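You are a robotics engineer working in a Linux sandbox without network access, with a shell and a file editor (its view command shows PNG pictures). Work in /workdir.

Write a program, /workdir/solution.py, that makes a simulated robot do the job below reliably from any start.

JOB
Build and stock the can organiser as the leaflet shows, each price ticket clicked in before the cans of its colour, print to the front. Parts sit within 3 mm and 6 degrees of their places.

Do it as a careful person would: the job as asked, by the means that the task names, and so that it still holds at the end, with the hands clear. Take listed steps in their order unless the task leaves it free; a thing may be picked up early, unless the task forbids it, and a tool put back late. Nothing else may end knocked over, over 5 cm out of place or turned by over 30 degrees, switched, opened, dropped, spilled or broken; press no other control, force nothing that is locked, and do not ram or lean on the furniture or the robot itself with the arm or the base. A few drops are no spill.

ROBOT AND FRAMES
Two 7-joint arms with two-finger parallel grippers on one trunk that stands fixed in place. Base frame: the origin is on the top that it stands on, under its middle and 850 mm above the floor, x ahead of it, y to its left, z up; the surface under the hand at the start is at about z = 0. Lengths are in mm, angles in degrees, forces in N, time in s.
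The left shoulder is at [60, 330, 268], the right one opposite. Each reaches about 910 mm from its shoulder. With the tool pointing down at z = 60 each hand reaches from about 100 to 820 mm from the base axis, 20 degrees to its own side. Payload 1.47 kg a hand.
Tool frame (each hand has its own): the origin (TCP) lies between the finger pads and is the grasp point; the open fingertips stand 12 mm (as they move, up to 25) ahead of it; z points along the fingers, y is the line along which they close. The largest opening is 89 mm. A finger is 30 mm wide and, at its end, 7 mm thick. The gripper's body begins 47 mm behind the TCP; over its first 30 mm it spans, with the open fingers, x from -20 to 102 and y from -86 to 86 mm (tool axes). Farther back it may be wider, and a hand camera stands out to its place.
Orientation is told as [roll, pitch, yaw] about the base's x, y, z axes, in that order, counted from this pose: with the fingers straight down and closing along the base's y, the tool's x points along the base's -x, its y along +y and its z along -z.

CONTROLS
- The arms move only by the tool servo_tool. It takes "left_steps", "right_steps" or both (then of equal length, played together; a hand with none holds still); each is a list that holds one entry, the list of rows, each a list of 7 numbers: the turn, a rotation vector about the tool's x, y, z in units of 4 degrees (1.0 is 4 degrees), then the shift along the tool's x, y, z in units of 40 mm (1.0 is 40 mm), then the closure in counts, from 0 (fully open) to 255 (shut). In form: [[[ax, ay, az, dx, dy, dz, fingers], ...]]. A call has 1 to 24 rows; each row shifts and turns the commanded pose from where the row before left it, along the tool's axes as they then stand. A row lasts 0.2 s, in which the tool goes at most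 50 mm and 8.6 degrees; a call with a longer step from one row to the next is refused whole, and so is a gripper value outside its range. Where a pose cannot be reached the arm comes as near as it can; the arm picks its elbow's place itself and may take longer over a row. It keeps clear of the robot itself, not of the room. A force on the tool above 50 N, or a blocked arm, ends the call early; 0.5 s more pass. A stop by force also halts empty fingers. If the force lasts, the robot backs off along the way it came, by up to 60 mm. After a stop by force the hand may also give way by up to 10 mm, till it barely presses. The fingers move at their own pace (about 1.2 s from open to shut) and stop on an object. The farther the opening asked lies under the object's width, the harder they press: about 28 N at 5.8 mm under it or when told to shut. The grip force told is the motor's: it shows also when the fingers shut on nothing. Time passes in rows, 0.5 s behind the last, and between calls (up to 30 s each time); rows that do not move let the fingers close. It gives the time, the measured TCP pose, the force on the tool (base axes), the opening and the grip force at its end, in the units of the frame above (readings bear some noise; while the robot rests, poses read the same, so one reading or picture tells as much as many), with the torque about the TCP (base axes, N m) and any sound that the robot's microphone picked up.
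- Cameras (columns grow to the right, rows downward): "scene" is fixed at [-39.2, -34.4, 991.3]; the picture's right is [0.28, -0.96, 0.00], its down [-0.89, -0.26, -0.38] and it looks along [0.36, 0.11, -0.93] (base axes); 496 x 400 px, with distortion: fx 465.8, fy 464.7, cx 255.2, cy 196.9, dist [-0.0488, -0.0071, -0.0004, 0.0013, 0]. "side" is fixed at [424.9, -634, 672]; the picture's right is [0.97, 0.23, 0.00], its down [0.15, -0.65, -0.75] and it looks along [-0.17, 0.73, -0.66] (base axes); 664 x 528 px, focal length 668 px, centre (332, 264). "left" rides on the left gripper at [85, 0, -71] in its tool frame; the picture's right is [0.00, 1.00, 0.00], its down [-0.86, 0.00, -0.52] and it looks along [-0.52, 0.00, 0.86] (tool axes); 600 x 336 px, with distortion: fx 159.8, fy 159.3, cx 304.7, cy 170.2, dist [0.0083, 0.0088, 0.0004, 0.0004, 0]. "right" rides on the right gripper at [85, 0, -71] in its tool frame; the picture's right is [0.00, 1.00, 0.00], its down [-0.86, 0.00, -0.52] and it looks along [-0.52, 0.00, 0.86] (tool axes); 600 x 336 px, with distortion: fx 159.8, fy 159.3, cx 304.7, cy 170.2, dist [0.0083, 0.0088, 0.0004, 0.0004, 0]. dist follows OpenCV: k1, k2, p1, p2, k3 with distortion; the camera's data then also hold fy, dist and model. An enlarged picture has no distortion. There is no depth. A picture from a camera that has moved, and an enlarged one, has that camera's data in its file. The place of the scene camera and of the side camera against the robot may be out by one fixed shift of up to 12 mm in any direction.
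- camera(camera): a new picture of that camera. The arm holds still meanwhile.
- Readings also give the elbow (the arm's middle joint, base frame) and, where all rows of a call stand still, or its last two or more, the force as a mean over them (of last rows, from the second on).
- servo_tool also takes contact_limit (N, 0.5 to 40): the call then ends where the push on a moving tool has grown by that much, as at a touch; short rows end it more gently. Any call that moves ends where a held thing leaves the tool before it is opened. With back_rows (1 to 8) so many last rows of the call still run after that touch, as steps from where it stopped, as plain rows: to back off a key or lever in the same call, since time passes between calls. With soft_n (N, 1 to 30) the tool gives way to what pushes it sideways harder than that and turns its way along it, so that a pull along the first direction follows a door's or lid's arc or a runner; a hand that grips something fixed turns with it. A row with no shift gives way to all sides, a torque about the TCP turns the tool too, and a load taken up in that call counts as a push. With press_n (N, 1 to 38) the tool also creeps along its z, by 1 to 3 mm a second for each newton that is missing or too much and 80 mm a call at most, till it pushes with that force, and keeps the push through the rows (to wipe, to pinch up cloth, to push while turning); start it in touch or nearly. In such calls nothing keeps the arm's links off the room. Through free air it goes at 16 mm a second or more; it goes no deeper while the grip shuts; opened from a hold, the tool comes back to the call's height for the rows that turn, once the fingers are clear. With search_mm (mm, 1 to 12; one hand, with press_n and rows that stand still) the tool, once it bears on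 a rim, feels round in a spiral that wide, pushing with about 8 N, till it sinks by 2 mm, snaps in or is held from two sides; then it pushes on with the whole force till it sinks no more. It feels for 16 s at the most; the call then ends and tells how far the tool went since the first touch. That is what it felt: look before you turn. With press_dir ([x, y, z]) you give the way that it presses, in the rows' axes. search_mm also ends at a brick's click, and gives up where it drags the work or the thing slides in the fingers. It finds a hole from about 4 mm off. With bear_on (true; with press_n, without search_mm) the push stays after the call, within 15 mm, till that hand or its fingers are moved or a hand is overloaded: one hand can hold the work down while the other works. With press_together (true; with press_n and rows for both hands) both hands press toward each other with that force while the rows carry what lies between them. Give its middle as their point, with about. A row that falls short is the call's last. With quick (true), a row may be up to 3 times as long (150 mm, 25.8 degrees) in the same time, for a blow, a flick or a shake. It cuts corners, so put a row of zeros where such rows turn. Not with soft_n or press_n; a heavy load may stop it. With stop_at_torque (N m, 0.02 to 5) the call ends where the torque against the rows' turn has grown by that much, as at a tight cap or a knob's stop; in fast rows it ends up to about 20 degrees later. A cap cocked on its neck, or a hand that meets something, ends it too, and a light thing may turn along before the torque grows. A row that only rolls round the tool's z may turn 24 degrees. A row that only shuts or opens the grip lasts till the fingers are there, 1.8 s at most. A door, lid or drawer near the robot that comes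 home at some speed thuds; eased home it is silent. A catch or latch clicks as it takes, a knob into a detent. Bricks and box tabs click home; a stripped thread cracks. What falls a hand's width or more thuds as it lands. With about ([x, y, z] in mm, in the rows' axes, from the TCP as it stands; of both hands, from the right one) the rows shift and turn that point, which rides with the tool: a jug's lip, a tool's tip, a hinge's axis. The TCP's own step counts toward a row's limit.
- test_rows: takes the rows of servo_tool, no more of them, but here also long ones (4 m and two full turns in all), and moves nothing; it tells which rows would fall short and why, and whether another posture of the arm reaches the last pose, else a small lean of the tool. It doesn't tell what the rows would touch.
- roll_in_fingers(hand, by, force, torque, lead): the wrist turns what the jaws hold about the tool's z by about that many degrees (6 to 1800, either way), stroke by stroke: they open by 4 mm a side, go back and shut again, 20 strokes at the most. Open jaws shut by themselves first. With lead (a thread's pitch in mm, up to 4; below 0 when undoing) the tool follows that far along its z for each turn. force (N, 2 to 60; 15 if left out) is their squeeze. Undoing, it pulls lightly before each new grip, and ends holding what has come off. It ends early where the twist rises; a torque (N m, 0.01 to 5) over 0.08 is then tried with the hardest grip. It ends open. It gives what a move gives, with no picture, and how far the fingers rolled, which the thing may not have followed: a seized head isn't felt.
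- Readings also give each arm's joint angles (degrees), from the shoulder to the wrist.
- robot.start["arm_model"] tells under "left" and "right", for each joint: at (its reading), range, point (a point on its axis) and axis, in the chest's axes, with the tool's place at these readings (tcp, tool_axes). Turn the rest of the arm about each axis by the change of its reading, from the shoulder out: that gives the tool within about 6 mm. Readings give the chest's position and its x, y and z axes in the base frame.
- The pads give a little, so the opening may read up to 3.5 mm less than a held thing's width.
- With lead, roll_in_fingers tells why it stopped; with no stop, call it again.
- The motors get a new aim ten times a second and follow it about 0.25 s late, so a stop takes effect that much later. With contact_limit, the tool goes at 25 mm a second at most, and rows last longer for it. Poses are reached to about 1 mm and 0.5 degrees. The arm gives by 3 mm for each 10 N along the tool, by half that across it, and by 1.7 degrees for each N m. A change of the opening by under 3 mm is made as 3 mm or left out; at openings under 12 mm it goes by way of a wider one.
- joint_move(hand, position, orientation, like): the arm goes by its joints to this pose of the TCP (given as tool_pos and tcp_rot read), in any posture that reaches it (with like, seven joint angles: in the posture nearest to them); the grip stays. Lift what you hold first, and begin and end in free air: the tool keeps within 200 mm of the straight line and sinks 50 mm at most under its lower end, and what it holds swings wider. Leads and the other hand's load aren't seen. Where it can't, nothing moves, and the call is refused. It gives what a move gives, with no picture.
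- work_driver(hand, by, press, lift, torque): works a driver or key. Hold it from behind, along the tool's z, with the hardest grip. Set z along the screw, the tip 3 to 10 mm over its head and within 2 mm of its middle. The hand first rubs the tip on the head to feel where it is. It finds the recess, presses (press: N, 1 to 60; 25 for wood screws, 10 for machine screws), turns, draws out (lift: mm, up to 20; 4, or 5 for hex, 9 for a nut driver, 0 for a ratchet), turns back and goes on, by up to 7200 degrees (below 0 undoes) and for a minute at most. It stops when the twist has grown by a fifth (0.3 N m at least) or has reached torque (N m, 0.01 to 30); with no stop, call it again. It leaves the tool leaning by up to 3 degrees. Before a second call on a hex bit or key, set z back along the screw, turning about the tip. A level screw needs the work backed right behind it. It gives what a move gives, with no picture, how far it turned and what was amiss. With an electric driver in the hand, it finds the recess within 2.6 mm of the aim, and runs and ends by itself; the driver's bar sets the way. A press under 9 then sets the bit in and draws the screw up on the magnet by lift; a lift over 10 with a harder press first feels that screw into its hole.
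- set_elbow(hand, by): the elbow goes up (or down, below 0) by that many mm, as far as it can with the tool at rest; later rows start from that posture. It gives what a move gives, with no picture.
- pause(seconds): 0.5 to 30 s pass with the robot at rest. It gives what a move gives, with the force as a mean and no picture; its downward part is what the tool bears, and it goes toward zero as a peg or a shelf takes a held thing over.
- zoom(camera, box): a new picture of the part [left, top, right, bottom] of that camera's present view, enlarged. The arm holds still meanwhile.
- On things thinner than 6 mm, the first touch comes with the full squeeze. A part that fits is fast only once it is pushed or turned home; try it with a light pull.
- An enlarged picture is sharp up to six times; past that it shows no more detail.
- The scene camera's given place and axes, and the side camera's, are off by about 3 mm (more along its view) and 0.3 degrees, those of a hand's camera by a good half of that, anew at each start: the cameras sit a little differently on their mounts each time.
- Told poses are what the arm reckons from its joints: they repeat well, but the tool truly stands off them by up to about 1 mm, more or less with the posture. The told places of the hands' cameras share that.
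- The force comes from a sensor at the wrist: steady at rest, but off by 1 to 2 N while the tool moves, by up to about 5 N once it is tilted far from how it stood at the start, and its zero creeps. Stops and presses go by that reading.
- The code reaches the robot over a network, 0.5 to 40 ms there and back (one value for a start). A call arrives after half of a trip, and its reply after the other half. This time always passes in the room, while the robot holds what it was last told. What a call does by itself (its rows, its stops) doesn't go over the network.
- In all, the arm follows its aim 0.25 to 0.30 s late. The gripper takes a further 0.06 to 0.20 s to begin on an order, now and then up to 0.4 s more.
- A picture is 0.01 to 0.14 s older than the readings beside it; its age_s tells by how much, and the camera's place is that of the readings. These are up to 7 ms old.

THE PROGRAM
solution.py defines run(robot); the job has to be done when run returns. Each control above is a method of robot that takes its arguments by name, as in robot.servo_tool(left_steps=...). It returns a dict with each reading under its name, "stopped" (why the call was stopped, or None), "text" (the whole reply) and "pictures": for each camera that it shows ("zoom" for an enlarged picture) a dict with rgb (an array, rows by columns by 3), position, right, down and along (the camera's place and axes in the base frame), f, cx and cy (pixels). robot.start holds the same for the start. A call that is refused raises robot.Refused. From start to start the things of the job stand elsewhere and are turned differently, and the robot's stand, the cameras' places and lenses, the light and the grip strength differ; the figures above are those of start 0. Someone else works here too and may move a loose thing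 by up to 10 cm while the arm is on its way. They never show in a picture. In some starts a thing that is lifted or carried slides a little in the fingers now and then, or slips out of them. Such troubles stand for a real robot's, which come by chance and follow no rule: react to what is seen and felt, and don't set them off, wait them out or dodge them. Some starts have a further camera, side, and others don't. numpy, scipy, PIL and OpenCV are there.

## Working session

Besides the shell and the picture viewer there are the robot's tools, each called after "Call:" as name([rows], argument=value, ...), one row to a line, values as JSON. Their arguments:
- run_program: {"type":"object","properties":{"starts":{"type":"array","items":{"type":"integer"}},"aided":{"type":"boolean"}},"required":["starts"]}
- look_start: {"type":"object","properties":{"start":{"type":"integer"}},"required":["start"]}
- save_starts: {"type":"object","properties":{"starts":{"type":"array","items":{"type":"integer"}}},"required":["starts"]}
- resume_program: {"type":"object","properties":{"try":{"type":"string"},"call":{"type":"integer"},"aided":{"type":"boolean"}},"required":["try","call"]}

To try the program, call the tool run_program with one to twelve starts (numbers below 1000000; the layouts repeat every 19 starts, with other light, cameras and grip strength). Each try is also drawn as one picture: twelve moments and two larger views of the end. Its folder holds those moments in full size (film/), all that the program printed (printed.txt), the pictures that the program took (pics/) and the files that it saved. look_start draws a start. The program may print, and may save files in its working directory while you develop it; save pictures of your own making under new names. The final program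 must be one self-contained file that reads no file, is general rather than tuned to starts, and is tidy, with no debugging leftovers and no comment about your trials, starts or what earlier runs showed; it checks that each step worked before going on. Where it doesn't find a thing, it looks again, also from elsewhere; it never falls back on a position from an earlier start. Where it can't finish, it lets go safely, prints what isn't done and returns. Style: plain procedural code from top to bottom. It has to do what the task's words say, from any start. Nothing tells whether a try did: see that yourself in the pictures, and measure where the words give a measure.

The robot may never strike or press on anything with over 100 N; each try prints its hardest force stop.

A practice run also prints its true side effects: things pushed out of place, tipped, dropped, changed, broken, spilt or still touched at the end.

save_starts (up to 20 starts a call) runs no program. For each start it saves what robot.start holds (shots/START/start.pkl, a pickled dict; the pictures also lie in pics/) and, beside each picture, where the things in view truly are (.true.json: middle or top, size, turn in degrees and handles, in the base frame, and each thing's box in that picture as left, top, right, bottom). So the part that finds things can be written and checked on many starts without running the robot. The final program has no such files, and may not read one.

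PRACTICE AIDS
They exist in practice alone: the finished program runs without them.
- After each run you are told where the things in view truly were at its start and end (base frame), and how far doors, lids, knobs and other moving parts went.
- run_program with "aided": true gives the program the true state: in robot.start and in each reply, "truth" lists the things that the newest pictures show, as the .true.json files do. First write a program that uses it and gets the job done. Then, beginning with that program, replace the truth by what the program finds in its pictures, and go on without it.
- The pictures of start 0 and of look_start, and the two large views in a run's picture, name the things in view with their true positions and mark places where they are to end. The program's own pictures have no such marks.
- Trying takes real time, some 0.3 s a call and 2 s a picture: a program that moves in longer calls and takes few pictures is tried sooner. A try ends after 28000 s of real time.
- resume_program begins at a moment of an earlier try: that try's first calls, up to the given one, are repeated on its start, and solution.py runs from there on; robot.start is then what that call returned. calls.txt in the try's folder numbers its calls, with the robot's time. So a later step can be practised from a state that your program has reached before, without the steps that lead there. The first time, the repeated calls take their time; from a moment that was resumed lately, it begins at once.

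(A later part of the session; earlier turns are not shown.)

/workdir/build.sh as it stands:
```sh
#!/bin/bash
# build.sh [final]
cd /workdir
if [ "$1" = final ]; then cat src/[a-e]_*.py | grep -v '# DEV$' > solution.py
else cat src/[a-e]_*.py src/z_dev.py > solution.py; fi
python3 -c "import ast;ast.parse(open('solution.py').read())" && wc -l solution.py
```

```bash
cd /workdir && tail -c +22001 src/e_job.py; cat src/z_dev.py; cat dev/end.py; cat dev/sum.py
```

```text
r)  # DEV
    take_turn(cell, cell.active)


def is_caught(cell, hand):
    """Feel whether the tabs of the held part are in their slots: there they cannot be moved aside."""
    held, start = cell.held[hand], cell.aim[hand].copy()
    aside = (start @ held.in_hand)[:3, 0 if held.part.kind == "divider" else 1] * (7, 7, 0)
    start[2, 3] = tool_pose(cell, hand)[2, 3] + 2.5
    servo(cell, hand, (start, 5))
    caught = servo(cell, hand, (shift(*aside) @ start, 1), contact_limit=4) is not None
    log(cell, "  caught", caught, tool_pose(cell, hand)[:3, 3] - start[:3, 3], reading(cell, hand, "contact_force"))  # DEV
    servo(cell, hand, (start, 5), (shift(z=-2.5) @ start, 3))
    return caught


def find_slot(cell, hand, goal):
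    """Bring the tabs of the held part into their slots, feeling for them if need be."""
    along = unit((goal @ cell.held[hand].in_hand)[:3, 0] * (1, 1, 0))
    for offset in (0, 5, -5, 10, -10):
        aim = shift(*along * offset) @ goal
        above = come_down(cell, hand, aim, TAB_DEPTH + SAG + 6, 12)
        log(cell, "  down", above, offset, reading(cell, hand, "contact_force"), cell.heard)  # DEV
        if above is None or not holds(cell, hand):
            return False
        # A part that stops too high either stands on the rim or has slid down in the fingers.
        if above > 2.5 and (above < 7.5 or is_caught(cell, hand)):
            press_down(cell, hand, 3, press_n=10)
        elif above > 2.5 and "sank" not in press_down(cell, hand, 2, press_n=12, search_mm=4):
            if holds(cell, hand) and "snap" not in cell.heard and not is_caught(cell, hand):
                rise(cell, hand, 14)
                continue
        return holds(cell, hand)
    return False


def click_home(cell, hand):
    """Press the held ticket down until it clicks, or at least holds against a light pull."""
    for force in (14, 22, 32):
        if "snap" not in cell.heard and holds(cell, hand):
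            press_down(cell, hand, 5, press_n=force)
    if "snap" in cell.heard or not holds(cell, hand):
        return "snap" in cell.heard
    servo(cell, hand, (shift(z=0.5) @ tool_pose(cell, hand), 3))
    return servo(cell, hand, (shift(z=5) @ cell.aim[hand], 0.5), contact_limit=3) is not None


def insert(cell, hand, seat, click):
    """Lower the held part into a place. Returns whether it went home."""
    goal = seat @ inverse(cell.held[hand].in_hand)
    cell.heard = []
    if cell.held[hand].part.kind == "can":
        above = come_down(cell, hand, goal, 100, 12)
        log(cell, "  down", above, reading(cell, hand, "contact_force"), cell.heard)  # DEV
        return above is not None and above < SAG + 5 and holds(cell, hand)
    return find_slot(cell, hand, goal) and (not click or click_home(cell, hand))


def deliver(cell, step, stopover, fallen):
    """Carry the held part to its seat, or to a stopover, and put it in. Returns False if it slips out."""
    part, misses = cell.held[cell.active].part, 0
    for _ in range(9):
        hand, held, seat = cell.active, cell.held[cell.active], seat_pose(cell.base, step)
        if not holds(cell, hand):
            return False
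        if part.kind != "can" and held.width > 9 and (fallen or misses):
            see_load(cell, hand)
        plan = plan_delivery(cell, hand, held, seat if stopover is None else stopover)
        if plan is None or misses == 2:
            slots = stopovers(cell, part, seat) if in_reach(cell, part, seat) else free_slots(cell, part)
            slots = (slot for slot in slots if plan_delivery(cell, hand, held, slot))
            stopover, misses = next(slots, None) if tilt_of(held.in_hand @ DOWN) < 50 else None, 0
            log(cell, "NO DELIVERY", stopover)  # DEV
            if stopover is None and plan is None:
                hand_over(cell, seat)
        elif not arrive(cell, hand, plan.posture):
            continue
        elif stopover is None and not see_base(cell):
            find_base(cell)
        else:
            look(cell, hand, part.pose, (90, 90, 50)) if "truth" in cell.readings else None  # DEV
            log(cell, "  load", truth(cell, part))  # DEV
            over = cell.aim[hand]
            seat = (seat_pose(cell.base, step) if stopover is None else stopover) @ turn("z", plan.spin)
            if insert(cell, hand, seat, click=part.kind == "ticket" and stopover is None):
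                let_go(cell, hand)
                part.pose, part.step = seat, step if stopover is None else None
                return True
            if not holds(cell, hand):
                let_go(cell, hand)
                return False
            rise(cell, hand, over[2, 3] - cell.aim[hand][2, 3])
            misses += 1
    raise RuntimeError(f"the {part.kind} does not go into its place")


# ---------------------------------------------------------------------------------------------
# The job

def misfit(cell, part, pose):
    """How far the middle of a part at this pose is from where it belongs."""
    middle = shift(z=SIZES[part.kind][2] / 2)
    return apart(pose @ middle, seat_pose(cell.base, part.step) @ middle)[0]


def overhang(cell, part, pose):
    """How far the top of a plate at this pose stands behind its slot, or before it."""
    top = transform(pose, [(0, 0, SIZES[part.kind][2])])
    return transform(inverse(seat_pose(cell.base, part.step)), top)[0, 1]


def is_off(cell, part, pose, limit=1.6):
    """Whether a can stands too far aside, or a plate leans in its slot."""
    if part.kind == "can":
        return misfit(cell, part, pose) > limit
    return part.kind in PLATES and abs(overhang(cell, part, pose)) > 1.45 * limit


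def look_from_behind(cell, part):
    """Bring a camera over a part in the organiser, from where the cans hide least. Returns whether it did."""
    poses = [upright(*part.pose[:2, 3], 250, yaw_of(cell.base) + yaw) @ shift(30) @ DOWN
             for yaw in range(105, 256, 25)]
    return any(hover(cell, hand, poses) for hand in active_first(cell))


def move_can(cell, part):
    """Move a can over to the middle of its place. Returns whether a hand could get at it."""
    plan = plan_transfer(cell, part, part.pose)
    if plan and grip(cell, plan):
        pose = upright(*seat_pose(cell.base, part.step)[:3, 3], yaw_of(part.pose))
        servo(cell, plan.hand, (shift(z=2) @ cell.aim[plan.hand], 2))
        come_down(cell, plan.hand, pose @ inverse(cell.held[plan.hand].in_hand), 2, 5)
        let_go(cell, plan.hand)
        part.pose = pose
    return plan is not None


def push_upright(cell, part):
    """Push a leaning plate upright with the side of the fingers. Returns whether a hand could get at it."""
    seat, gap, stroke, height = seat_pose(cell.base, part.step), 16, 11, 70
    away = seat[:3, 1] * np.sign(overhang(cell, part, part.pose))
    top = shift(*away * (FINGER_WIDTH / 2 + 2 + stroke)) @ seat @ shift(z=SIZES[part.kind][2] - 10)
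    for lean, hand in product((0, 25, -25), active_first(cell)):
        tools = np.array([top @ turn("zy", (spin, lean)) @ DOWN @ shift(z=-fingertip(gap)) for spin in (90, -90)])
        if hover(cell, hand, tools[room_for(obstacles(cell, part), tools, gap) > 1], height):
            break
    else:
        return False
    over = cell.aim[hand]
    beside = shift(z=-height) @ over
    set_fingers(cell, hand, gap)
    above = come_down(cell, hand, beside, 16, 0)
    if above is not None and above < 4:
        servo(cell, hand, (shift(*away * -stroke) @ beside, 1), contact_limit=5)
        log(cell, "  pushed", (tool_pose(cell, hand) - beside)[:3, 3], reading(cell, hand, "contact_force"))  # DEV
        servo(cell, hand, (beside, 3))
    rise(cell, hand, over[2, 3] - cell.aim[hand][2, 3])
    part.pose = seat
    return look_from_behind(cell, part)


def settle(cell, part):
    """Check a part that has been put in, and right it if need be. One that is out of its place is loose again."""
    stocked = any(item.kind == "can" and item.step is not None for item in cell.parts)
    for tries_left in (3, 2, 1, 0):
        # Once there are cans, they may hide a plate or a ticket.
        if not see_part(cell, part) and (part.kind == "can" or not stocked):
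            if not see_base(cell):
                find_base(cell)
            find_again(cell, part, part.pose[:3, 3])
        log(cell, "  check", inverse(seat_pose(cell.base, part.step)) @ part.pose, misfit(cell, part, part.pose), overhang(cell, part, part.pose))  # DEV
        backwards = part.kind == "ticket" and apart(part.pose, seat_pose(cell.base, part.step))[1] > 90
        if misfit(cell, part, part.pose) > 7 or backwards or not stands(part):
            log(cell, "OUT OF ITS PLACE")  # DEV
            part.step = None
            return
        if not tries_left or not is_off(cell, part, part.pose):
            return
        log(cell, "RIGHTING", part.step)  # DEV
        righting = move_can if part.kind == "can" else push_upright
        if not righting(cell, part):
            return


def inspect(cell, kinds):
    """Look the organiser over from two sides, and see to the parts of these kinds that seem to be off."""
    parts = [part for part in cell.parts if part.step is not None and part.kind in kinds]
    measured = []
    for _, view in islice(views_over(cell, cell.base[:3, 3], (230, 230, 111), 270), 2):
        pose, share = fit_base(cell, view, cell.base)
        if share > 0.45:
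            move_base(cell, pose)
            measured.append([measure_part(view, part) for part in parts])
            log(cell, "inspect", share, [pose is not None and (misfit if part.kind == "can" else overhang)(cell, part, pose) for part, pose in zip(parts, measured[-1])])  # DEV
    for part, poses in zip(parts, zip(*measured)):
        off = [is_off(cell, part, pose) for pose in poses if pose is not None]
        if (all(off) or any(off) and part.kind in PLATES) and look_from_behind(cell, part):
            log(cell, "suspect", part.step)  # DEV
            settle(cell, part)


def make_room(cell):
    """Slide the base, by the foot of a plate in it, to where the hands can reach all of its places."""
    handles = [part for part in cell.parts if part.step is not None and part.kind in ("tall stop", "divider")]
    goal = cell.base[0, 3] + (best_slide(cell) if handles else 0)
    # The best handle is pulled square to its face, on a line through the middle of the base.
    handles.sort(key=lambda part: abs(part.pose[1, 3] - cell.base[1, 3]) + 100 * abs(part.pose[0, 0]))
    for handle in handles[:2] * 2:
        slide = goal - cell.base[0, 3]
        if abs(slide) < 8 or handle.step is None:
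            continue
        plan = plan_transfer(cell, handle, shift(slide) @ levelled(handle.pose), deeper=SIZES[handle.kind][2] - 47)
        if plan and grip(cell, plan):
            hand, start, before = plan.hand, tool_pose(cell, plan.hand), handle.pose
            servo(cell, hand, (shift(slide + 8 * np.sign(slide)) @ cell.aim[hand], 2), contact_limit=38)
            log(cell, "  slid", tool_pose(cell, hand)[:3, 3] - start[:3, 3], reading(cell, hand, "contact_force"))  # DEV
            servo(cell, hand, (shift(-7 * np.sign(slide)) @ cell.aim[hand], 2))
            move = shift(*(tool_pose(cell, hand) - start)[:2, 3])
            let_go(cell, hand)
            handle.pose = before
            move_base(cell, move @ cell.base)
            if not see_base(cell):
                find_base(cell)
            settle(cell, handle)


def try_step(cell, step):
    """Fetch a part and put it in, or get as far with that as the parts allow."""
    kind, colour = LEAFLET[step][:2]
    plan = plan_step(cell, step)
    if kind in PLATES and (not plan or plan.cost > 22 and stands(plan.part)):
        make_room(cell)
        plan = plan_step(cell, step)
    if not plan and not any(cell.failed.values()):
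        raise RuntimeError(f"no hand can bring a {colour} {kind} to its place")
    if not plan:
        cell.failed = {hand: [] for hand in HANDS}
        return
    part = plan.part
    log(cell, step, part.kind, part.colour, plan.hand, "lean", plan.lean, "cost", plan.cost, plan.stopover)  # DEV
    if plan.stroke:
        drag(cell, plan)
    if plan.stroke or not grip(cell, plan):
        return
    origin, fallen = part.pose, not stands(part)
    if not fallen and all(apart(origin, slot)[0] > 20 for _, slot in cell.vacated):
        cell.vacated.append((kind, levelled(origin)))
    rise(cell, plan.hand, carry_height(cell, part))
    if not deliver(cell, step, plan.stopover, fallen):
        log(cell, "SLIPPED OUT", cell.heard)  # DEV
        last = part.pose[:3, 3]
        cell.held, part.pose = dict.fromkeys(HANDS), origin
        if fallen or np.linalg.norm((last - origin[:3, 3])[:2]) > 20:
            find_again(cell, part, last)
        # A can that falls on the organiser may knock its plates askew.
        if kind == "can" and np.linalg.norm((last - cell.base[:3, 3])[:2]) < 170:
            inspect(cell, PLATES)
    elif part.step is not None:
        settle(cell, part)


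def open_steps(cell):
    done = [part.step for part in cell.parts]
    return [step for step in range(len(LEAFLET)) if step not in done]


def build(cell, end):
    """Do the leaflet's steps before this one, each until its part sits in its place."""
    tries = [0] * end
    while min(open_steps(cell), default=end) < end:
        step = open_steps(cell)[0]
        tries[step] += 1
        if tries[step] > 16:
            raise RuntimeError(f"the {LEAFLET[step][0]} could not be put in")
        try_step(cell, step)


def do_job(cell):
    """Put the plates in and look them over, then the same with the cans and tickets."""
    build(cell, sum(kind in PLATES for kind, *_ in LEAFLET))
    make_room(cell)
    inspect(cell, PLATES)
    build(cell, len(LEAFLET))
    inspect(cell, ("can", "tall stop"))
    build(cell, len(LEAFLET))


def set_down(cell):
    """Put what a hand still holds back where it came from, or else on what is below it."""
    hand, held = cell.active, cell.held[cell.active]
    if held and holds(cell, hand):
        plans = (plan_delivery(cell, hand, held, slot) for slot in free_slots(cell, held.part))
        over_rack = postures(hand, upright(*cell.anchor[:2] - (0, 130 * (hand == "right")), 230) @ DOWN)
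        for posture in [plan.posture for plan in plans if plan] + list(over_rack[:4]):
            if arrive(cell, hand, posture):
                break
        servo(cell, hand, (shift(z=-cell.aim[hand][2, 3]) @ cell.aim[hand], 4), contact_limit=5)
        let_go(cell, hand)
    cell.held = dict.fromkeys(HANDS)


def report(cell):
    crooked = [part.step for part in cell.parts
               if part.step is not None and is_off(cell, part, part.pose, TOLERANCE)]
    undone = [f"{LEAFLET[step][1]} {LEAFLET[step][0]}" for step in sorted(open_steps(cell) + crooked)]
    print("Not in place: " + ", ".join(undone) if undone else "The organiser is built and stocked.")


def new_cell(robot):
    """All that is known about the robot and its surroundings."""
    cell = SimpleNamespace(robot=robot, readings=dict(robot.start), heard=[], active="right", rest={},
                           held=dict.fromkeys(HANDS), counts=dict.fromkeys(HANDS, 0), corrections={},
                           failed={hand: [] for hand in HANDS}, margins=MARGINS[0],
                           anchor=None, carriers={}, base=None, parts=[], vacated=[])
    cell.aim = {hand: tool_pose(cell, hand) for hand in HANDS}
    cell.mounts = {hand: inverse(cell.aim[hand]) @ camera_pose(robot.start["pictures"][hand]) for hand in HANDS}
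    return cell


def run(robot):
    cell = new_cell(robot)
    try:
        survey(cell)
        do_job(cell)
    except Exception as trouble:
        log(cell, "TROUBLE", __import__("traceback").format_exc())  # DEV
        print("Stopped:", trouble)
        set_down(cell)
    for hand in cell.rest:
        if np.abs(joints_of(cell, hand) - cell.rest[hand]).max() > 5:
            travel(cell, hand, cell.rest[hand])
    report(cell)
    log(cell, "end", _time.time() - _T0)  # DEV


import time as _time
_T0 = _time.time()
def _fmt(x):
    if isinstance(x, np.ndarray) and x.shape == (4, 4):
        return "<%.1f %.1f %.1f|%.1f>" % (*x[:3, 3], yaw_of(x))
    if isinstance(x, np.ndarray) and x.ndim == 0: x = float(x)
    if isinstance(x, (np.ndarray, list, tuple)):
        return "(" + " ".join(_fmt(v) for v in x) + ")"
    if isinstance(x, (float, np.floating)):
        return ("%.2f" if abs(x) < 1 else "%.1f") % x
    return str(x)
def log(cell, *items, verbose=False):
    with open("log.txt", "a") as f:
        f.write("%4.0f #%d v%d %s%s\n" % (cell.readings["t"], _N[0], len(_V) - 1, "~" if verbose else "", " ".join(_fmt(x) for x in items)))
def heard(cell):
    return {k: v for k, v in cell.readings.items() if "sound" in k or "heard" in k}
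def truth(cell, part, pose=None):
    things = cell.readings.get("truth")
    if not things: return ""
    things = things["things"] if isinstance(things, dict) else things
    c = transform(part.pose if pose is None else pose, [(0, 0, (SIZES[part.kind][2] - (0 if part.kind == "can" else TAB_DEPTH)) / 2)])[0]
    t = min(things, key=lambda t: np.linalg.norm(t["centre"] - c))
    d = np.round(t["centre"] - c, 1)
    if np.linalg.norm(d) > 45: return ""
    return "true d%s yaw %d tilt %s" % (_fmt(d), (t["yaw"] - yaw_of(part.pose if pose is None else pose) + 90) % 180 - 90, t.get("tilt"))
_N = [0]
_call = call
def call(cell, control, **arguments):
    reply = _call(cell, control, **arguments)
    _N[0] += 1
    with open("replies.txt", "a") as f:
        f.write("#%d %s %s\n%s\n" % (_N[0], control, str(arguments)[:420], reply["text"][:1500]))
    if reply["stopped"] and ("contact_limit" not in arguments or "held" in reply["stopped"]): log(cell, "STOP", control, reply["stopped"][:110], verbose="it sank" in reply["stopped"])
    if reply.get("heard") not in (None, "snap"): log(cell, "HEARD", reply["heard"])
    return reply
import pickle as _pickle, copy as _copy, sys as _sys
_V = []
_look = look
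def look(cell, camera, pose=None, size=None):
    view = _look(cell, camera, pose, size)
    state = _copy.deepcopy({k: v for k, v in vars(cell).items() if k not in ("robot", "readings")})
    state["readings"] = {k: v for k, v in cell.readings.items() if k != "pictures"}
    _V.append(dict(state=state, camera=camera, why=_sys._getframe(1).f_code.co_name, covers=list(view.covers)))
    with open("views.pkl", "ab") as f: _pickle.dump(_V[-1], f)
    return view
# stdin lines: start | base x y yaw | 4 dividers, 3 low, 3 tall, 5 cans as x y pairs
import sys,numpy as np
from scipy.optimize import least_squares
P={'d':[(8,y) for y in(-99,-33,33,99)],'l':[(-54,y) for y in(-66,0,66)],'t':[(62,y) for y in(-66,0,66)],
   's':[(31.5,66),(-23.6,66)],'a':[(31.5,0),(-23.6,0)],'p':[(31.5,-66),(-23.6,-66)]}
K='ddddllltttssaap'
for line in sys.stdin:
    if not line.strip(): continue
    n,b,r=line.split('|'); b=np.array(b.split(),float); r=np.array(r.split(),float).reshape(-1,2)
    def err(p):
        c,s=np.cos(np.radians(p[2])),np.sin(np.radians(p[2])); q=(r-p[:2])@np.array([[c,-s],[s,c]])
        return np.array([min((x-np.array(t) for t in P[k]),key=np.linalg.norm) for x,k in zip(q,K)])
    p=least_squares(lambda p:np.r_[err(p)[:7].ravel(),p[:2]-b[:2]],[b[0],b[1],b[2]+90]).x
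    e=err(p); d=np.hypot(*e.T)
    print(n,'div/low max %.1f'%d[:7].max(),'tall',d[7:10].round(1),'cans',d[10:].round(1),e[10:].round(1).tolist())
import sys,glob,re
for d in sorted(glob.glob(f'/workdir/runs/{sys.argv[1]}_*'),key=lambda d:int(d.split('start')[1])):
    L=open(d+'/log.txt').read().splitlines()
    pr=open(d+'/printed.txt').read().strip()[-300:] if glob.glob(d+'/printed.txt') else ''
    s=int(d.split('start')[1]); print('==',s,'layout',s%19,L[-1].strip(),pr)
    step=''
    for l in L:
        m=re.match(r' *\d+ #\d+ v\d+ (\d+ \w.*?) lean',l)
        if m: step=m.group(1)
        bad=re.search(r'[A-Z]{4}|slid ',l) and '~' not in l
        m=re.search(r'  down (\S+)',l)
        if m and (m.group(1)=='None' or abs(float(m.group(1)))>4): bad=True
        m=re.search(r'load true d\((\S+) (\S+) (\S+)\) yaw (\S+) tilt (\S+)',l)
        if m and 'ticket' not in step and len(sys.argv)>2 and (max(abs(float(m.group(i))) for i in (1,2,3))>3.6 or abs(float(m.group(5)))>3): bad=True
        m=re.search(r'moved \((\S+) ',l)
        if m and float(m.group(1))>6: bad=True
        if bad: print('  ',step,'|',re.sub(' +',' ',l)[:190])
```

```bash
cd /workdir && ./build.sh && df -h . | tail -1 && du -sh runs
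```

```text
2386 solution.py
/dev/vda        252G  2.7G   79G   4% /
1.3G	runs
```

Call:
run_program(starts=[304,305,306,307,308,309,310,311,312,313,314,322], aided=false)

```text
start 304: the program ran to its end; ended at 961 s after 745 calls; force stops 0; side effects: none; picture: runs/038_start304/film.png
truly, at the start (base frame, mm): organiser base middle [287.0, 57.0, 9.0], turned -89.0 degrees; lane divider middle [355.0, 391.0, 39.0], turned 0.0 degrees; lane divider middle [355.0, 335.0, 39.0], turned 0.0 degrees; lane divider middle [355.0, 279.0, 39.0], turned 0.0 degrees; lane divider middle [355.0, 223.0, 39.0], turned 0.0 degrees; low stop middle [205.0, 379.0, 31.0], turned -90.0 degrees; low stop middle [205.0, 307.0, 31.0], turned -90.0 degrees; low stop middle [205.0, 235.0, 31.0], turned -90.0 degrees; tall stop middle [250.0, 379.0, 49.0], turned -90.0 degrees; tall stop middle [250.0, 307.0, 49.0], turned -90.0 degrees; tall stop middle [250.0, 235.0, 49.0], turned -90.0 degrees; stout can middle [285.0, -274.0, 72.0], turned 4.0 degrees; stout can middle [375.0, -124.0, 72.0], turned -21.0 degrees; pale ale can middle [276.0, -130.0, 72.0], turned 29.0 degrees; pale ale can middle [380.0, -196.0, 72.0], turned 4.0 degrees; pilsner can middle [280.0, -202.0, 72.0], turned 54.0 degrees
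truly, at the end (base frame, mm): organiser base middle [287.0, 57.0, 9.0], turned -89.0 degrees; lane divider middle [295.0, -42.0, 41.0], turned -179.0 degrees; lane divider middle [295.0, 24.0, 41.0], turned -179.0 degrees; lane divider middle [294.0, 90.0, 41.0], turned 1.0 degrees; lane divider middle [293.0, 157.0, 41.0], turned 1.0 degrees; low stop middle [233.0, -9.0, 33.0], turned 91.0 degrees; low stop middle [232.0, 57.0, 33.0], turned -90.0 degrees; low stop middle [232.0, 123.0, 33.0], turned -89.0 degrees; tall stop middle [348.0, 58.0, 51.0], turned -89.0 degrees; tall stop middle [349.0, -8.0, 51.0], turned -89.0 degrees; tall stop middle [348.0, 124.0, 51.0], turned -89.0 degrees; stout can middle [317.0, 124.0, 74.0], turned -2.0 degrees; stout can middle [375.0, -124.0, 72.0], turned -21.0 degrees; pale ale can middle [198.0, -77.0, 34.0], turned 93.0 degrees; pale ale can middle [319.0, 58.0, 74.0], turned -4.0 degrees; pilsner can middle [280.0, -202.0, 72.0], turned 54.0 degrees
Stopped: a orange can was not found again
Not in place: orange can, blue can, black can, blue ticket, orange ticket, black ticket

start 305: the program ran to its end; ended at 684 s after 483 calls; force stops 0; side effects: none; picture: runs/038_start305/film.png
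truly, at the start (base frame, mm): organiser base middle [266.0, 48.0, 9.0], turned -94.0 degrees; lane divider middle [347.0, 390.0, 39.0], turned -3.0 degrees; lane divider middle [344.0, 334.0, 39.0], turned -3.0 degrees; lane divider middle [341.0, 278.0, 39.0], turned -3.0 degrees; lane divider middle [338.0, 222.0, 39.0], turned -3.0 degrees; low stop middle [197.0, 386.0, 31.0], turned -93.0 degrees; low stop middle [193.0, 314.0, 31.0], turned -93.0 degrees; low stop middle [189.0, 242.0, 31.0], turned -93.0 degrees; tall stop middle [242.0, 384.0, 49.0], turned -93.0 degrees; tall stop middle [238.0, 312.0, 49.0], turned -93.0 degrees; tall stop middle [234.0, 240.0, 49.0], turned -93.0 degrees; stout can middle [274.0, -273.0, 72.0], turned 0.0 degrees; stout can middle [382.0, -121.0, 72.0], turned -96.0 degrees; pale ale can middle [273.0, -129.0, 72.0], turned 25.0 degrees; pale ale can middle [373.0, -201.0, 72.0], turned 0.0 degrees; pilsner can middle [273.0, -201.0, 72.0], turned 50.0 degrees
truly, at the end (base frame, mm): organiser base middle [266.0, 48.0, 9.0], turned -94.0 degrees; lane divider middle [267.0, -52.0, 41.0], turned 176.0 degrees; lane divider middle [272.0, 15.0, 41.0], turned 176.0 degrees; lane divider middle [277.0, 80.0, 41.0], turned 176.0 degrees; lane divider middle [282.0, 146.0, 41.0], turned -4.0 degrees; low stop middle [217.0, 118.0, 33.0], turned -94.0 degrees; low stop middle [207.0, -15.0, 33.0], turned 86.0 degrees; low stop middle [212.0, 52.0, 33.0], turned -94.0 degrees; tall stop middle [328.0, 44.0, 51.0], turned -94.0 degrees; tall stop middle [323.0, -22.0, 51.0], turned -94.0 degrees; tall stop middle [333.0, 110.0, 51.0], turned -94.0 degrees; stout can middle [303.0, 112.0, 74.0], turned -5.0 degrees;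 stout can middle [248.0, 116.0, 74.0], turned -4.0 degrees; pale ale can middle [243.0, 49.0, 74.0], turned -5.0 degrees; pale ale can middle [297.0, 46.0, 74.0], turned -4.0 degrees; pilsner can middle [238.0, -17.0, 74.0], turned -8.0 degrees
The organiser is built and stocked.

start 306: the program ran to its end; ended at 708 s after 510 calls; force stops 0; side effects: none; picture: runs/038_start306/film.png
truly, at the start (base frame, mm): organiser base middle [252.0, 72.0, 9.0], turned 175.0 degrees; lane divider middle [354.0, 394.0, 39.0], turned 3.0 degrees; lane divider middle [357.0, 338.0, 39.0], turned 3.0 degrees; lane divider middle [360.0, 282.0, 39.0], turned 3.0 degrees; lane divider middle [363.0, 227.0, 39.0], turned 3.0 degrees; low stop middle [205.0, 375.0, 31.0], turned -87.0 degrees; low stop middle [208.0, 303.0, 31.0], turned -87.0 degrees; low stop middle [212.0, 231.0, 31.0], turned -87.0 degrees; tall stop middle [250.0, 377.0, 49.0], turned -87.0 degrees; tall stop middle [253.0, 305.0, 49.0], turned -87.0 degrees; tall stop middle [257.0, 233.0, 49.0], turned -87.0 degrees; stout can middle [280.0, -279.0, 72.0], turned 0.0 degrees; stout can middle [380.0, -135.0, 72.0], turned -25.0 degrees; pale ale can middle [280.0, -135.0, 72.0], turned 25.0 degrees; pale ale can middle [380.0, -207.0, 72.0], turned 0.0 degrees; pilsner can middle [280.0, -207.0, 72.0], turned 50.0 degrees
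truly, at the end (base frame, mm): organiser base middle [252.0, 72.0, 9.0], turned 175.0 degrees; lane divider middle [153.0, 72.0, 41.0], turned -95.0 degrees; lane divider middle [219.0, 67.0, 41.0], turned -95.0 degrees; lane divider middle [285.0, 61.0, 41.0], turned 85.0 degrees; lane divider middle [351.0, 56.0, 41.0], turned 85.0 degrees; low stop middle [191.0, 132.0, 33.0], turned -5.0 degrees; low stop middle [257.0, 126.0, 33.0], turned 175.0 degrees; low stop middle [323.0, 121.0, 33.0], turned 175.0 degrees; tall stop middle [247.0, 10.0, 51.0], turned -5.0 degrees; tall stop middle [181.0, 16.0, 51.0], turned -5.0 degrees; tall stop middle [313.0, 5.0, 51.0], turned -5.0 degrees; stout can middle [315.0, 35.0, 74.0], turned -94.0 degrees; stout can middle [321.0, 90.0, 74.0], turned -95.0 degrees; pale ale can middle [254.0, 95.0, 74.0], turned -92.0 degrees; pale ale can middle [250.0, 40.0, 74.0], turned -94.0 degrees; pilsner can middle [189.0, 101.0, 74.0], turned -96.0 degrees
The organiser is built and stocked.

start 307: the program ran to its end; ended at 756 s after 551 calls; force stops 0; side effects: none; picture: runs/038_start307/film.png
truly, at the start (base frame, mm): organiser base middle [284.0, 253.0, 9.0], turned -88.0 degrees; lane divider middle [335.0, 597.0, 39.0], turned 4.0 degrees; lane divider middle [339.0, 541.0, 39.0], turned 4.0 degrees; lane divider middle [343.0, 485.0, 39.0], turned 4.0 degrees; lane divider middle [347.0, 429.0, 39.0], turned 4.0 degrees; low stop middle [187.0, 574.0, 31.0], turned -86.0 degrees; low stop middle [192.0, 502.0, 31.0], turned -86.0 degrees; low stop middle [197.0, 430.0, 31.0], turned -86.0 degrees; tall stop middle [232.0, 577.0, 49.0], turned -86.0 degrees; tall stop middle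 [237.0, 505.0, 49.0], turned -86.0 degrees; tall stop middle [242.0, 434.0, 49.0], turned -86.0 degrees; stout can middle [280.0, -79.0, 72.0], turned 0.0 degrees; stout can middle [380.0, 65.0, 72.0], turned -25.0 degrees; pale ale can middle [280.0, 65.0, 72.0], turned 25.0 degrees; pale ale can middle [380.0, -7.0, 72.0], turned 0.0 degrees; pilsner can middle [280.0, -7.0, 72.0], turned 50.0 degrees
truly, at the end (base frame, mm): organiser base middle [330.0, 253.0, 9.0], turned -88.0 degrees; lane divider middle [341.0, 154.0, 41.0], turned -178.0 degrees; lane divider middle [338.0, 220.0, 41.0], turned 2.0 degrees; lane divider middle [336.0, 286.0, 41.0], turned -178.0 degrees; lane divider middle [334.0, 352.0, 41.0], turned 2.0 degrees; low stop middle [278.0, 186.0, 33.0], turned -88.0 degrees; low stop middle [276.0, 251.0, 33.0], turned 92.0 degrees; low stop middle [274.0, 317.0, 33.0], turned 92.0 degrees; tall stop middle [392.0, 255.0, 51.0], turned -88.0 degrees; tall stop middle [394.0, 189.0, 51.0], turned -88.0 degrees; tall stop middle [390.0, 321.0, 51.0], turned -88.0 degrees; stout can middle [359.0, 319.0, 74.0], turned -2.0 degrees; stout can middle [304.0, 318.0, 74.0], turned 3.0 degrees; pale ale can middle [306.0, 251.0, 74.0], turned 2.0 degrees; pale ale can middle [361.0, 253.0, 74.0], turned 3.0 degrees; pilsner can middle [308.0, 186.0, 74.0], turned 2.0 degrees
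The organiser is built and stocked.

start 308: the program ran to its end; ended at 637 s after 469 calls; force stops 0; side effects: none; picture: runs/038_start308/film.png
truly, at the start (base frame, mm): organiser base middle [259.0, 265.0, 9.0], turned -88.0 degrees; lane divider middle [355.0, 591.0, 39.0], turned 0.0 degrees; lane divider middle [355.0, 535.0, 39.0], turned 0.0 degrees; lane divider middle [355.0, 479.0, 39.0], turned 0.0 degrees; lane divider middle [355.0, 423.0, 39.0], turned 0.0 degrees; low stop middle [205.0, 579.0, 31.0], turned -90.0 degrees; low stop middle [205.0, 507.0, 31.0], turned -90.0 degrees; low stop middle [205.0, 435.0, 31.0], turned -90.0 degrees; tall stop middle [250.0, 579.0, 49.0], turned -90.0 degrees; tall stop middle [250.0, 507.0, 49.0], turned -90.0 degrees; tall stop middle [250.0, 435.0, 49.0], turned -90.0 degrees; stout can middle [280.0, -79.0, 72.0], turned 0.0 degrees; stout can middle [364.0, 76.0, 72.0], turned -8.0 degrees; pale ale can middle [280.0, 65.0, 72.0], turned 25.0 degrees; pale ale can middle [380.0, -7.0, 72.0], turned 0.0 degrees; pilsner can middle [280.0, -7.0, 72.0], turned 50.0 degrees
truly, at the end (base frame, mm): organiser base middle [325.0, 264.0, 9.0], turned -88.0 degrees; lane divider middle [337.0, 165.0, 41.0], turned 2.0 degrees; lane divider middle [335.0, 230.0, 41.0], turned -178.0 degrees; lane divider middle [333.0, 297.0, 41.0], turned 2.0 degrees; lane divider middle [331.0, 363.0, 41.0], turned 2.0 degrees; low stop middle [273.0, 196.0, 33.0], turned -88.0 degrees; low stop middle [271.0, 262.0, 33.0], turned 92.0 degrees; low stop middle [270.0, 328.0, 33.0], turned -88.0 degrees; tall stop middle [387.0, 265.0, 51.0], turned -88.0 degrees; tall stop middle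 [389.0, 200.0, 51.0], turned -88.0 degrees; tall stop middle [385.0, 331.0, 51.0], turned -88.0 degrees; stout can middle [355.0, 330.0, 74.0], turned 2.0 degrees; stout can middle [301.0, 328.0, 74.0], turned 3.0 degrees; pale ale can middle [302.0, 262.0, 74.0], turned 3.0 degrees; pale ale can middle [357.0, 264.0, 74.0], turned 4.0 degrees; pilsner can middle [304.0, 196.0, 74.0], turned 2.0 degrees
The organiser is built and stocked.

start 309: the program ran to its end; ended at 749 s after 521 calls; force stops 0; side effects: none; picture: runs/038_start309/film.png
truly, at the start (base frame, mm): organiser base middle [240.0, 96.0, 9.0], turned -84.0 degrees; lane divider middle [409.0, 444.0, 39.0], turned -3.0 degrees; lane divider middle [406.0, 388.0, 39.0], turned -3.0 degrees; lane divider middle [403.0, 332.0, 39.0], turned -3.0 degrees; lane divider middle [400.0, 276.0, 39.0], turned -3.0 degrees; low stop middle [259.0, 440.0, 31.0], turned -93.0 degrees; low stop middle [255.0, 368.0, 31.0], turned -93.0 degrees; low stop middle [251.0, 296.0, 31.0], turned -93.0 degrees; tall stop middle [304.0, 438.0, 49.0], turned -93.0 degrees; tall stop middle [300.0, 366.0, 49.0], turned -93.0 degrees; tall stop middle [296.0, 294.0, 49.0], turned -93.0 degrees; stout can middle [330.0, -229.0, 72.0], turned 0.0 degrees; stout can middle [430.0, -85.0, 72.0], turned -25.0 degrees; pale ale can middle [330.0, -85.0, 72.0], turned 25.0 degrees; pale ale can middle [430.0, -157.0, 72.0], turned 0.0 degrees; pilsner can middle [330.0, -157.0, 72.0], turned 50.0 degrees
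truly, at the end (base frame, mm): organiser base middle [241.0, 96.0, 9.0], turned -84.0 degrees; lane divider middle [259.0, -2.0, 41.0], turned -174.0 degrees; lane divider middle [252.0, 64.0, 41.0], turned -174.0 degrees; lane divider middle [245.0, 129.0, 41.0], turned -174.0 degrees; lane divider middle [238.0, 195.0, 41.0], turned 6.0 degrees; low stop middle [194.0, 24.0, 33.0], turned -84.0 degrees; low stop middle [187.0, 90.0, 33.0], turned 96.0 degrees; low stop middle [180.0, 155.0, 33.0], turned -83.0 degrees; tall stop middle [302.0, 102.0, 51.0], turned -84.0 degrees; tall stop middle [309.0, 36.0, 51.0], turned -84.0 degrees; tall stop middle [295.0, 168.0, 51.0], turned -84.0 degrees; stout can middle [265.0, 164.0, 74.0], turned 11.0 degrees; stout can middle [212.0, 159.0, 74.0], turned 6.0 degrees; pale ale can middle [217.0, 93.0, 74.0], turned 8.0 degrees; pale ale can middle [273.0, 99.0, 74.0], turned 5.0 degrees; pilsner can middle [225.0, 28.0, 74.0], turned 8.0 degrees
The organiser is built and stocked.

start 310: the program ran to its end; ended at 613 s after 457 calls; force stops 0; side effects: none; picture: runs/038_start310/film.png
truly, at the start (base frame, mm): organiser base middle [330.0, 260.0, 9.0], turned -94.0 degrees; lane divider middle [416.0, 600.0, 39.0], turned -3.0 degrees; lane divider middle [413.0, 544.0, 39.0], turned -3.0 degrees; lane divider middle [410.0, 488.0, 39.0], turned -3.0 degrees; lane divider middle [407.0, 432.0, 39.0], turned -3.0 degrees; low stop middle [266.0, 596.0, 31.0], turned -93.0 degrees; low stop middle [262.0, 524.0, 31.0], turned -93.0 degrees; low stop middle [258.0, 452.0, 31.0], turned -93.0 degrees; tall stop middle [311.0, 594.0, 49.0], turned -93.0 degrees; tall stop middle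 [307.0, 522.0, 49.0], turned -93.0 degrees; tall stop middle [303.0, 450.0, 49.0], turned -93.0 degrees; stout can middle [329.0, -74.0, 72.0], turned 3.0 degrees; stout can middle [420.0, 75.0, 72.0], turned -22.0 degrees; pale ale can middle [320.0, 69.0, 72.0], turned 28.0 degrees; pale ale can middle [424.0, 4.0, 72.0], turned 3.0 degrees; pilsner can middle [324.0, -2.0, 72.0], turned 53.0 degrees
truly, at the end (base frame, mm): organiser base middle [330.0, 260.0, 9.0], turned -94.0 degrees; lane divider middle [331.0, 161.0, 41.0], turned -4.0 degrees; lane divider middle [336.0, 226.0, 41.0], turned 176.0 degrees; lane divider middle [340.0, 292.0, 41.0], turned -4.0 degrees; lane divider middle [345.0, 358.0, 41.0], turned -4.0 degrees; low stop middle [272.0, 198.0, 33.0], turned -94.0 degrees; low stop middle [276.0, 263.0, 33.0], turned -94.0 degrees; low stop middle [281.0, 329.0, 33.0], turned -94.0 degrees; tall stop middle [392.0, 255.0, 51.0], turned -94.0 degrees; tall stop middle [387.0, 190.0, 51.0], turned -94.0 degrees; tall stop middle [397.0, 321.0, 51.0], turned -94.0 degrees; stout can middle [366.0, 322.0, 74.0], turned -4.0 degrees; stout can middle [312.0, 326.0, 74.0], turned -3.0 degrees; pale ale can middle [307.0, 261.0, 74.0], turned -3.0 degrees; pale ale can middle [362.0, 257.0, 74.0], turned -4.0 degrees; pilsner can middle [302.0, 196.0, 74.0], turned -6.0 degrees
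The organiser is built and stocked.

start 311: the program ran to its end; ended at 854 s after 615 calls; force stops 0; side effects: none; picture: runs/038_start311/film.png
truly, at the start (base frame, mm): organiser base middle [316.0, 103.0, 9.0], turned -87.0 degrees; lane divider middle [358.0, 447.0, 39.0], turned 2.0 degrees; lane divider middle [360.0, 391.0, 39.0], turned 2.0 degrees; lane divider middle [362.0, 335.0, 39.0], turned 2.0 degrees; lane divider middle [365.0, 279.0, 39.0], turned 2.0 degrees; low stop middle [208.0, 429.0, 31.0], turned -88.0 degrees; low stop middle [211.0, 357.0, 31.0], turned -88.0 degrees; low stop middle [214.0, 285.0, 31.0], turned -88.0 degrees; tall stop middle [253.0, 431.0, 49.0], turned -88.0 degrees; tall stop middle [256.0, 359.0, 49.0], turned -88.0 degrees; tall stop middle [259.0, 287.0, 49.0], turned -88.0 degrees; stout can middle [280.0, -229.0, 72.0], turned 0.0 degrees; stout can middle [370.0, -77.0, 72.0], turned 81.0 degrees; pale ale can middle [272.0, -69.0, 72.0], turned -31.0 degrees; pale ale can middle [380.0, -157.0, 72.0], turned 0.0 degrees; pilsner can middle [280.0, -157.0, 72.0], turned 50.0 degrees
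truly, at the end (base frame, mm): organiser base middle [316.0, 103.0, 9.0], turned -87.0 degrees; lane divider middle [328.0, 4.0, 41.0], turned 3.0 degrees; lane divider middle [325.0, 70.0, 41.0], turned 3.0 degrees; lane divider middle [322.0, 136.0, 41.0], turned -177.0 degrees; lane divider middle [319.0, 202.0, 41.0], turned 3.0 degrees; low stop middle [265.0, 34.0, 33.0], turned 93.0 degrees; low stop middle [262.0, 100.0, 33.0], turned -87.0 degrees; low stop middle [259.0, 166.0, 33.0], turned -87.0 degrees; tall stop middle [378.0, 105.0, 51.0], turned -87.0 degrees; tall stop middle [381.0, 40.0, 51.0], turned -87.0 degrees; tall stop middle [374.0, 172.0, 51.0], turned -87.0 degrees; stout can middle [344.0, 169.0, 74.0], turned 4.0 degrees; stout can middle [277.0, -98.0, 43.0], turned -142.0 degrees; pale ale can middle [292.0, 100.0, 74.0], turned 3.0 degrees; pale ale can middle [346.0, 103.0, 74.0], turned 4.0 degrees; pilsner can middle [295.0, 36.0, 74.0], turned 1.0 degrees
Stopped: no hand can bring a black can to its place
Not in place: black can, blue ticket, orange ticket, black ticket

start 312: the program ran to its end; ended at 655 s after 481 calls; force stops 0; side effects: none; picture: runs/038_start312/film.png
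truly, at the start (base frame, mm): organiser base middle [256.0, 259.0, 9.0], turned -87.0 degrees; lane divider middle [355.0, 591.0, 39.0], turned 0.0 degrees; lane divider middle [355.0, 535.0, 39.0], turned 0.0 degrees; lane divider middle [355.0, 479.0, 39.0], turned 0.0 degrees; lane divider middle [355.0, 423.0, 39.0], turned 0.0 degrees; low stop middle [205.0, 579.0, 31.0], turned -90.0 degrees; low stop middle [205.0, 507.0, 31.0], turned -90.0 degrees; low stop middle [205.0, 435.0, 31.0], turned -90.0 degrees; tall stop middle [250.0, 579.0, 49.0], turned -90.0 degrees; tall stop middle [250.0, 507.0, 49.0], turned -90.0 degrees; tall stop middle [250.0, 435.0, 49.0], turned -90.0 degrees; stout can middle [280.0, -79.0, 72.0], turned 0.0 degrees; stout can middle [380.0, 65.0, 72.0], turned -25.0 degrees; pale ale can middle [267.0, 82.0, 72.0], turned -157.0 degrees; pale ale can middle [380.0, -7.0, 72.0], turned 0.0 degrees; pilsner can middle [280.0, -7.0, 72.0], turned 50.0 degrees
truly, at the end (base frame, mm): organiser base middle [326.0, 259.0, 9.0], turned -88.0 degrees; lane divider middle [338.0, 161.0, 41.0], turned 2.0 degrees; lane divider middle [336.0, 227.0, 41.0], turned 2.0 degrees; lane divider middle [332.0, 292.0, 41.0], turned -178.0 degrees; lane divider middle [330.0, 359.0, 41.0], turned 2.0 degrees; low stop middle [275.0, 192.0, 33.0], turned -88.0 degrees; low stop middle [272.0, 257.0, 33.0], turned 92.0 degrees; low stop middle [269.0, 323.0, 33.0], turned -88.0 degrees; tall stop middle [388.0, 262.0, 51.0], turned -88.0 degrees; tall stop middle [391.0, 196.0, 51.0], turned -88.0 degrees; tall stop middle [385.0, 327.0, 51.0], turned -88.0 degrees; stout can middle [355.0, 326.0, 74.0], turned 2.0 degrees; stout can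 middle [300.0, 325.0, 74.0], turned 1.0 degrees; pale ale can middle [302.0, 258.0, 74.0], turned 1.0 degrees; pale ale can middle [357.0, 261.0, 74.0], turned 2.0 degrees; pilsner can middle [305.0, 192.0, 74.0], turned 2.0 degrees
The organiser is built and stocked.

start 313: the program ran to its end; ended at 907 s after 589 calls; force stops 0; side effects: none; picture: runs/038_start313/film.png
truly, at the start (base frame, mm): organiser base middle [266.0, 151.0, 9.0], turned -93.0 degrees; lane divider middle [351.0, 487.0, 39.0], turned -5.0 degrees; lane divider middle [346.0, 431.0, 39.0], turned -5.0 degrees; lane divider middle [341.0, 375.0, 39.0], turned -5.0 degrees; lane divider middle [335.0, 319.0, 39.0], turned -5.0 degrees; low stop middle [201.0, 489.0, 31.0], turned -95.0 degrees; low stop middle [194.0, 417.0, 31.0], turned -95.0 degrees; low stop middle [187.0, 346.0, 31.0], turned -95.0 degrees; tall stop middle [246.0, 485.0, 49.0], turned -95.0 degrees; tall stop middle [239.0, 413.0, 49.0], turned -95.0 degrees; tall stop middle [232.0, 341.0, 49.0], turned -95.0 degrees; stout can middle [280.0, -179.0, 72.0], turned 0.0 degrees; stout can middle [370.0, -26.0, 72.0], turned -90.0 degrees; pale ale can middle [280.0, -35.0, 72.0], turned 25.0 degrees; pale ale can middle [380.0, -107.0, 72.0], turned 0.0 degrees; pilsner can middle [280.0, -107.0, 72.0], turned 50.0 degrees
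truly, at the end (base frame, mm): organiser base middle [265.0, 151.0, 9.0], turned -93.0 degrees; lane divider middle [267.0, 52.0, 41.0], turned 177.0 degrees; lane divider middle [271.0, 118.0, 41.0], turned 177.0 degrees; lane divider middle [275.0, 184.0, 41.0], turned 177.0 degrees; lane divider middle [279.0, 250.0, 41.0], turned -3.0 degrees; low stop middle [207.0, 89.0, 33.0], turned 87.0 degrees; low stop middle [211.0, 154.0, 33.0], turned -93.0 degrees; low stop middle [215.0, 220.0, 33.0], turned 86.0 degrees; tall stop middle [327.0, 148.0, 51.0], turned -93.0 degrees; tall stop middle [323.0, 82.0, 51.0], turned -93.0 degrees; tall stop middle [330.0, 214.0, 51.0], turned -93.0 degrees; stout can middle [300.0, 216.0, 74.0], turned -3.0 degrees; stout can middle [245.0, 218.0, 74.0], turned -3.0 degrees; pale ale can middle [242.0, 154.0, 74.0], turned -6.0 degrees; pale ale can middle [296.0, 149.0, 74.0], turned -4.0 degrees; pilsner can middle [238.0, 87.0, 74.0], turned -4.0 degrees
The organiser is built and stocked.

start 314: the program ran to its end; ended at 699 s after 516 calls; force stops 0; side effects: none; picture: runs/038_start314/film.png
truly, at the start (base frame, mm): organiser base middle [292.0, 208.0, 9.0], turned -93.0 degrees; lane divider middle [355.0, 541.0, 39.0], turned 0.0 degrees; lane divider middle [355.0, 485.0, 39.0], turned 0.0 degrees; lane divider middle [355.0, 429.0, 39.0], turned 0.0 degrees; lane divider middle [355.0, 373.0, 39.0], turned 0.0 degrees; low stop middle [205.0, 529.0, 31.0], turned -90.0 degrees; low stop middle [205.0, 457.0, 31.0], turned -90.0 degrees; low stop middle [205.0, 385.0, 31.0], turned -90.0 degrees; tall stop middle [250.0, 529.0, 49.0], turned -90.0 degrees; tall stop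 middle [250.0, 457.0, 49.0], turned -90.0 degrees; tall stop middle [250.0, 385.0, 49.0], turned -90.0 degrees; stout can middle [292.0, -123.0, 72.0], turned 2.0 degrees; stout can middle [387.0, 25.0, 72.0], turned -23.0 degrees; pale ale can middle [287.0, 21.0, 72.0], turned 27.0 degrees; pale ale can middle [389.0, -47.0, 72.0], turned 2.0 degrees; pilsner can middle [290.0, -51.0, 72.0], turned 52.0 degrees
truly, at the end (base frame, mm): organiser base middle [317.0, 208.0, 9.0], turned -92.0 degrees; lane divider middle [320.0, 109.0, 41.0], turned 177.0 degrees; lane divider middle [323.0, 175.0, 41.0], turned -2.0 degrees; lane divider middle [326.0, 241.0, 41.0], turned 178.0 degrees; lane divider middle [329.0, 307.0, 41.0], turned -2.0 degrees; low stop middle [260.0, 145.0, 33.0], turned -92.0 degrees; low stop middle [263.0, 210.0, 33.0], turned 88.0 degrees; low stop middle [266.0, 276.0, 33.0], turned 88.0 degrees; tall stop middle [379.0, 206.0, 51.0], turned -92.0 degrees; tall stop middle [376.0, 139.0, 51.0], turned -92.0 degrees; tall stop middle [382.0, 271.0, 51.0], turned -92.0 degrees; stout can middle [352.0, 273.0, 74.0], turned -4.0 degrees; stout can middle [296.0, 275.0, 74.0], turned -2.0 degrees; pale ale can middle [293.0, 209.0, 74.0], turned -2.0 degrees; pale ale can middle [349.0, 207.0, 74.0], turned 0.0 degrees; pilsner can middle [290.0, 143.0, 74.0], turned -3.0 degrees
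The organiser is built and stocked.

start 322: the program ran to its end; ended at 721 s after 497 calls; force stops 0; side effects: none; picture: runs/038_start322/film.png
truly, at the start (base frame, mm): organiser base middle [233.0, 45.0, 9.0], turned 167.0 degrees; lane divider middle [363.0, 394.0, 39.0], turned -5.0 degrees; lane divider middle [358.0, 339.0, 39.0], turned -5.0 degrees; lane divider middle [353.0, 283.0, 39.0], turned -5.0 degrees; lane divider middle [348.0, 227.0, 39.0], turned -5.0 degrees; low stop middle [213.0, 396.0, 31.0], turned -95.0 degrees; low stop middle [206.0, 324.0, 31.0], turned -95.0 degrees; low stop middle [200.0, 252.0, 31.0], turned -95.0 degrees; tall stop middle [258.0, 392.0, 49.0], turned -95.0 degrees; tall stop middle [251.0, 320.0, 49.0], turned -95.0 degrees; tall stop middle [245.0, 248.0, 49.0], turned -95.0 degrees; stout can middle [278.0, -274.0, 72.0], turned -2.0 degrees; stout can middle [383.0, -133.0, 72.0], turned -27.0 degrees; pale ale can middle [283.0, -130.0, 72.0], turned 23.0 degrees; pale ale can middle [381.0, -205.0, 72.0], turned -2.0 degrees; pilsner can middle [281.0, -202.0, 72.0], turned 48.0 degrees
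truly, at the end (base frame, mm): organiser base middle [233.0, 45.0, 9.0], turned 167.0 degrees; lane divider middle [135.0, 59.0, 41.0], turned -103.0 degrees; lane divider middle [199.0, 45.0, 41.0], turned -103.0 degrees; lane divider middle [264.0, 30.0, 41.0], turned -103.0 degrees; lane divider middle [328.0, 15.0, 41.0], turned -103.0 degrees; low stop middle [181.0, 112.0, 33.0], turned -13.0 degrees; low stop middle [246.0, 98.0, 33.0], turned -13.0 degrees; low stop middle [310.0, 83.0, 33.0], turned 167.0 degrees; tall stop middle [219.0, -15.0, 51.0], turned -13.0 degrees; tall stop middle [155.0, -1.0, 51.0], turned -13.0 degrees; tall stop middle [284.0, -30.0, 51.0], turned 167.0 degrees; stout can middle [291.0, 0.0, 74.0], turned -103.0 degrees; stout can middle [303.0, 54.0, 74.0], turned -103.0 degrees; pale ale can middle [239.0, 68.0, 74.0], turned -101.0 degrees; pale ale can middle [227.0, 14.0, 74.0], turned -100.0 degrees; pilsner can middle [174.0, 82.0, 74.0], turned -102.0 degrees
The organiser is built and stocked.
```

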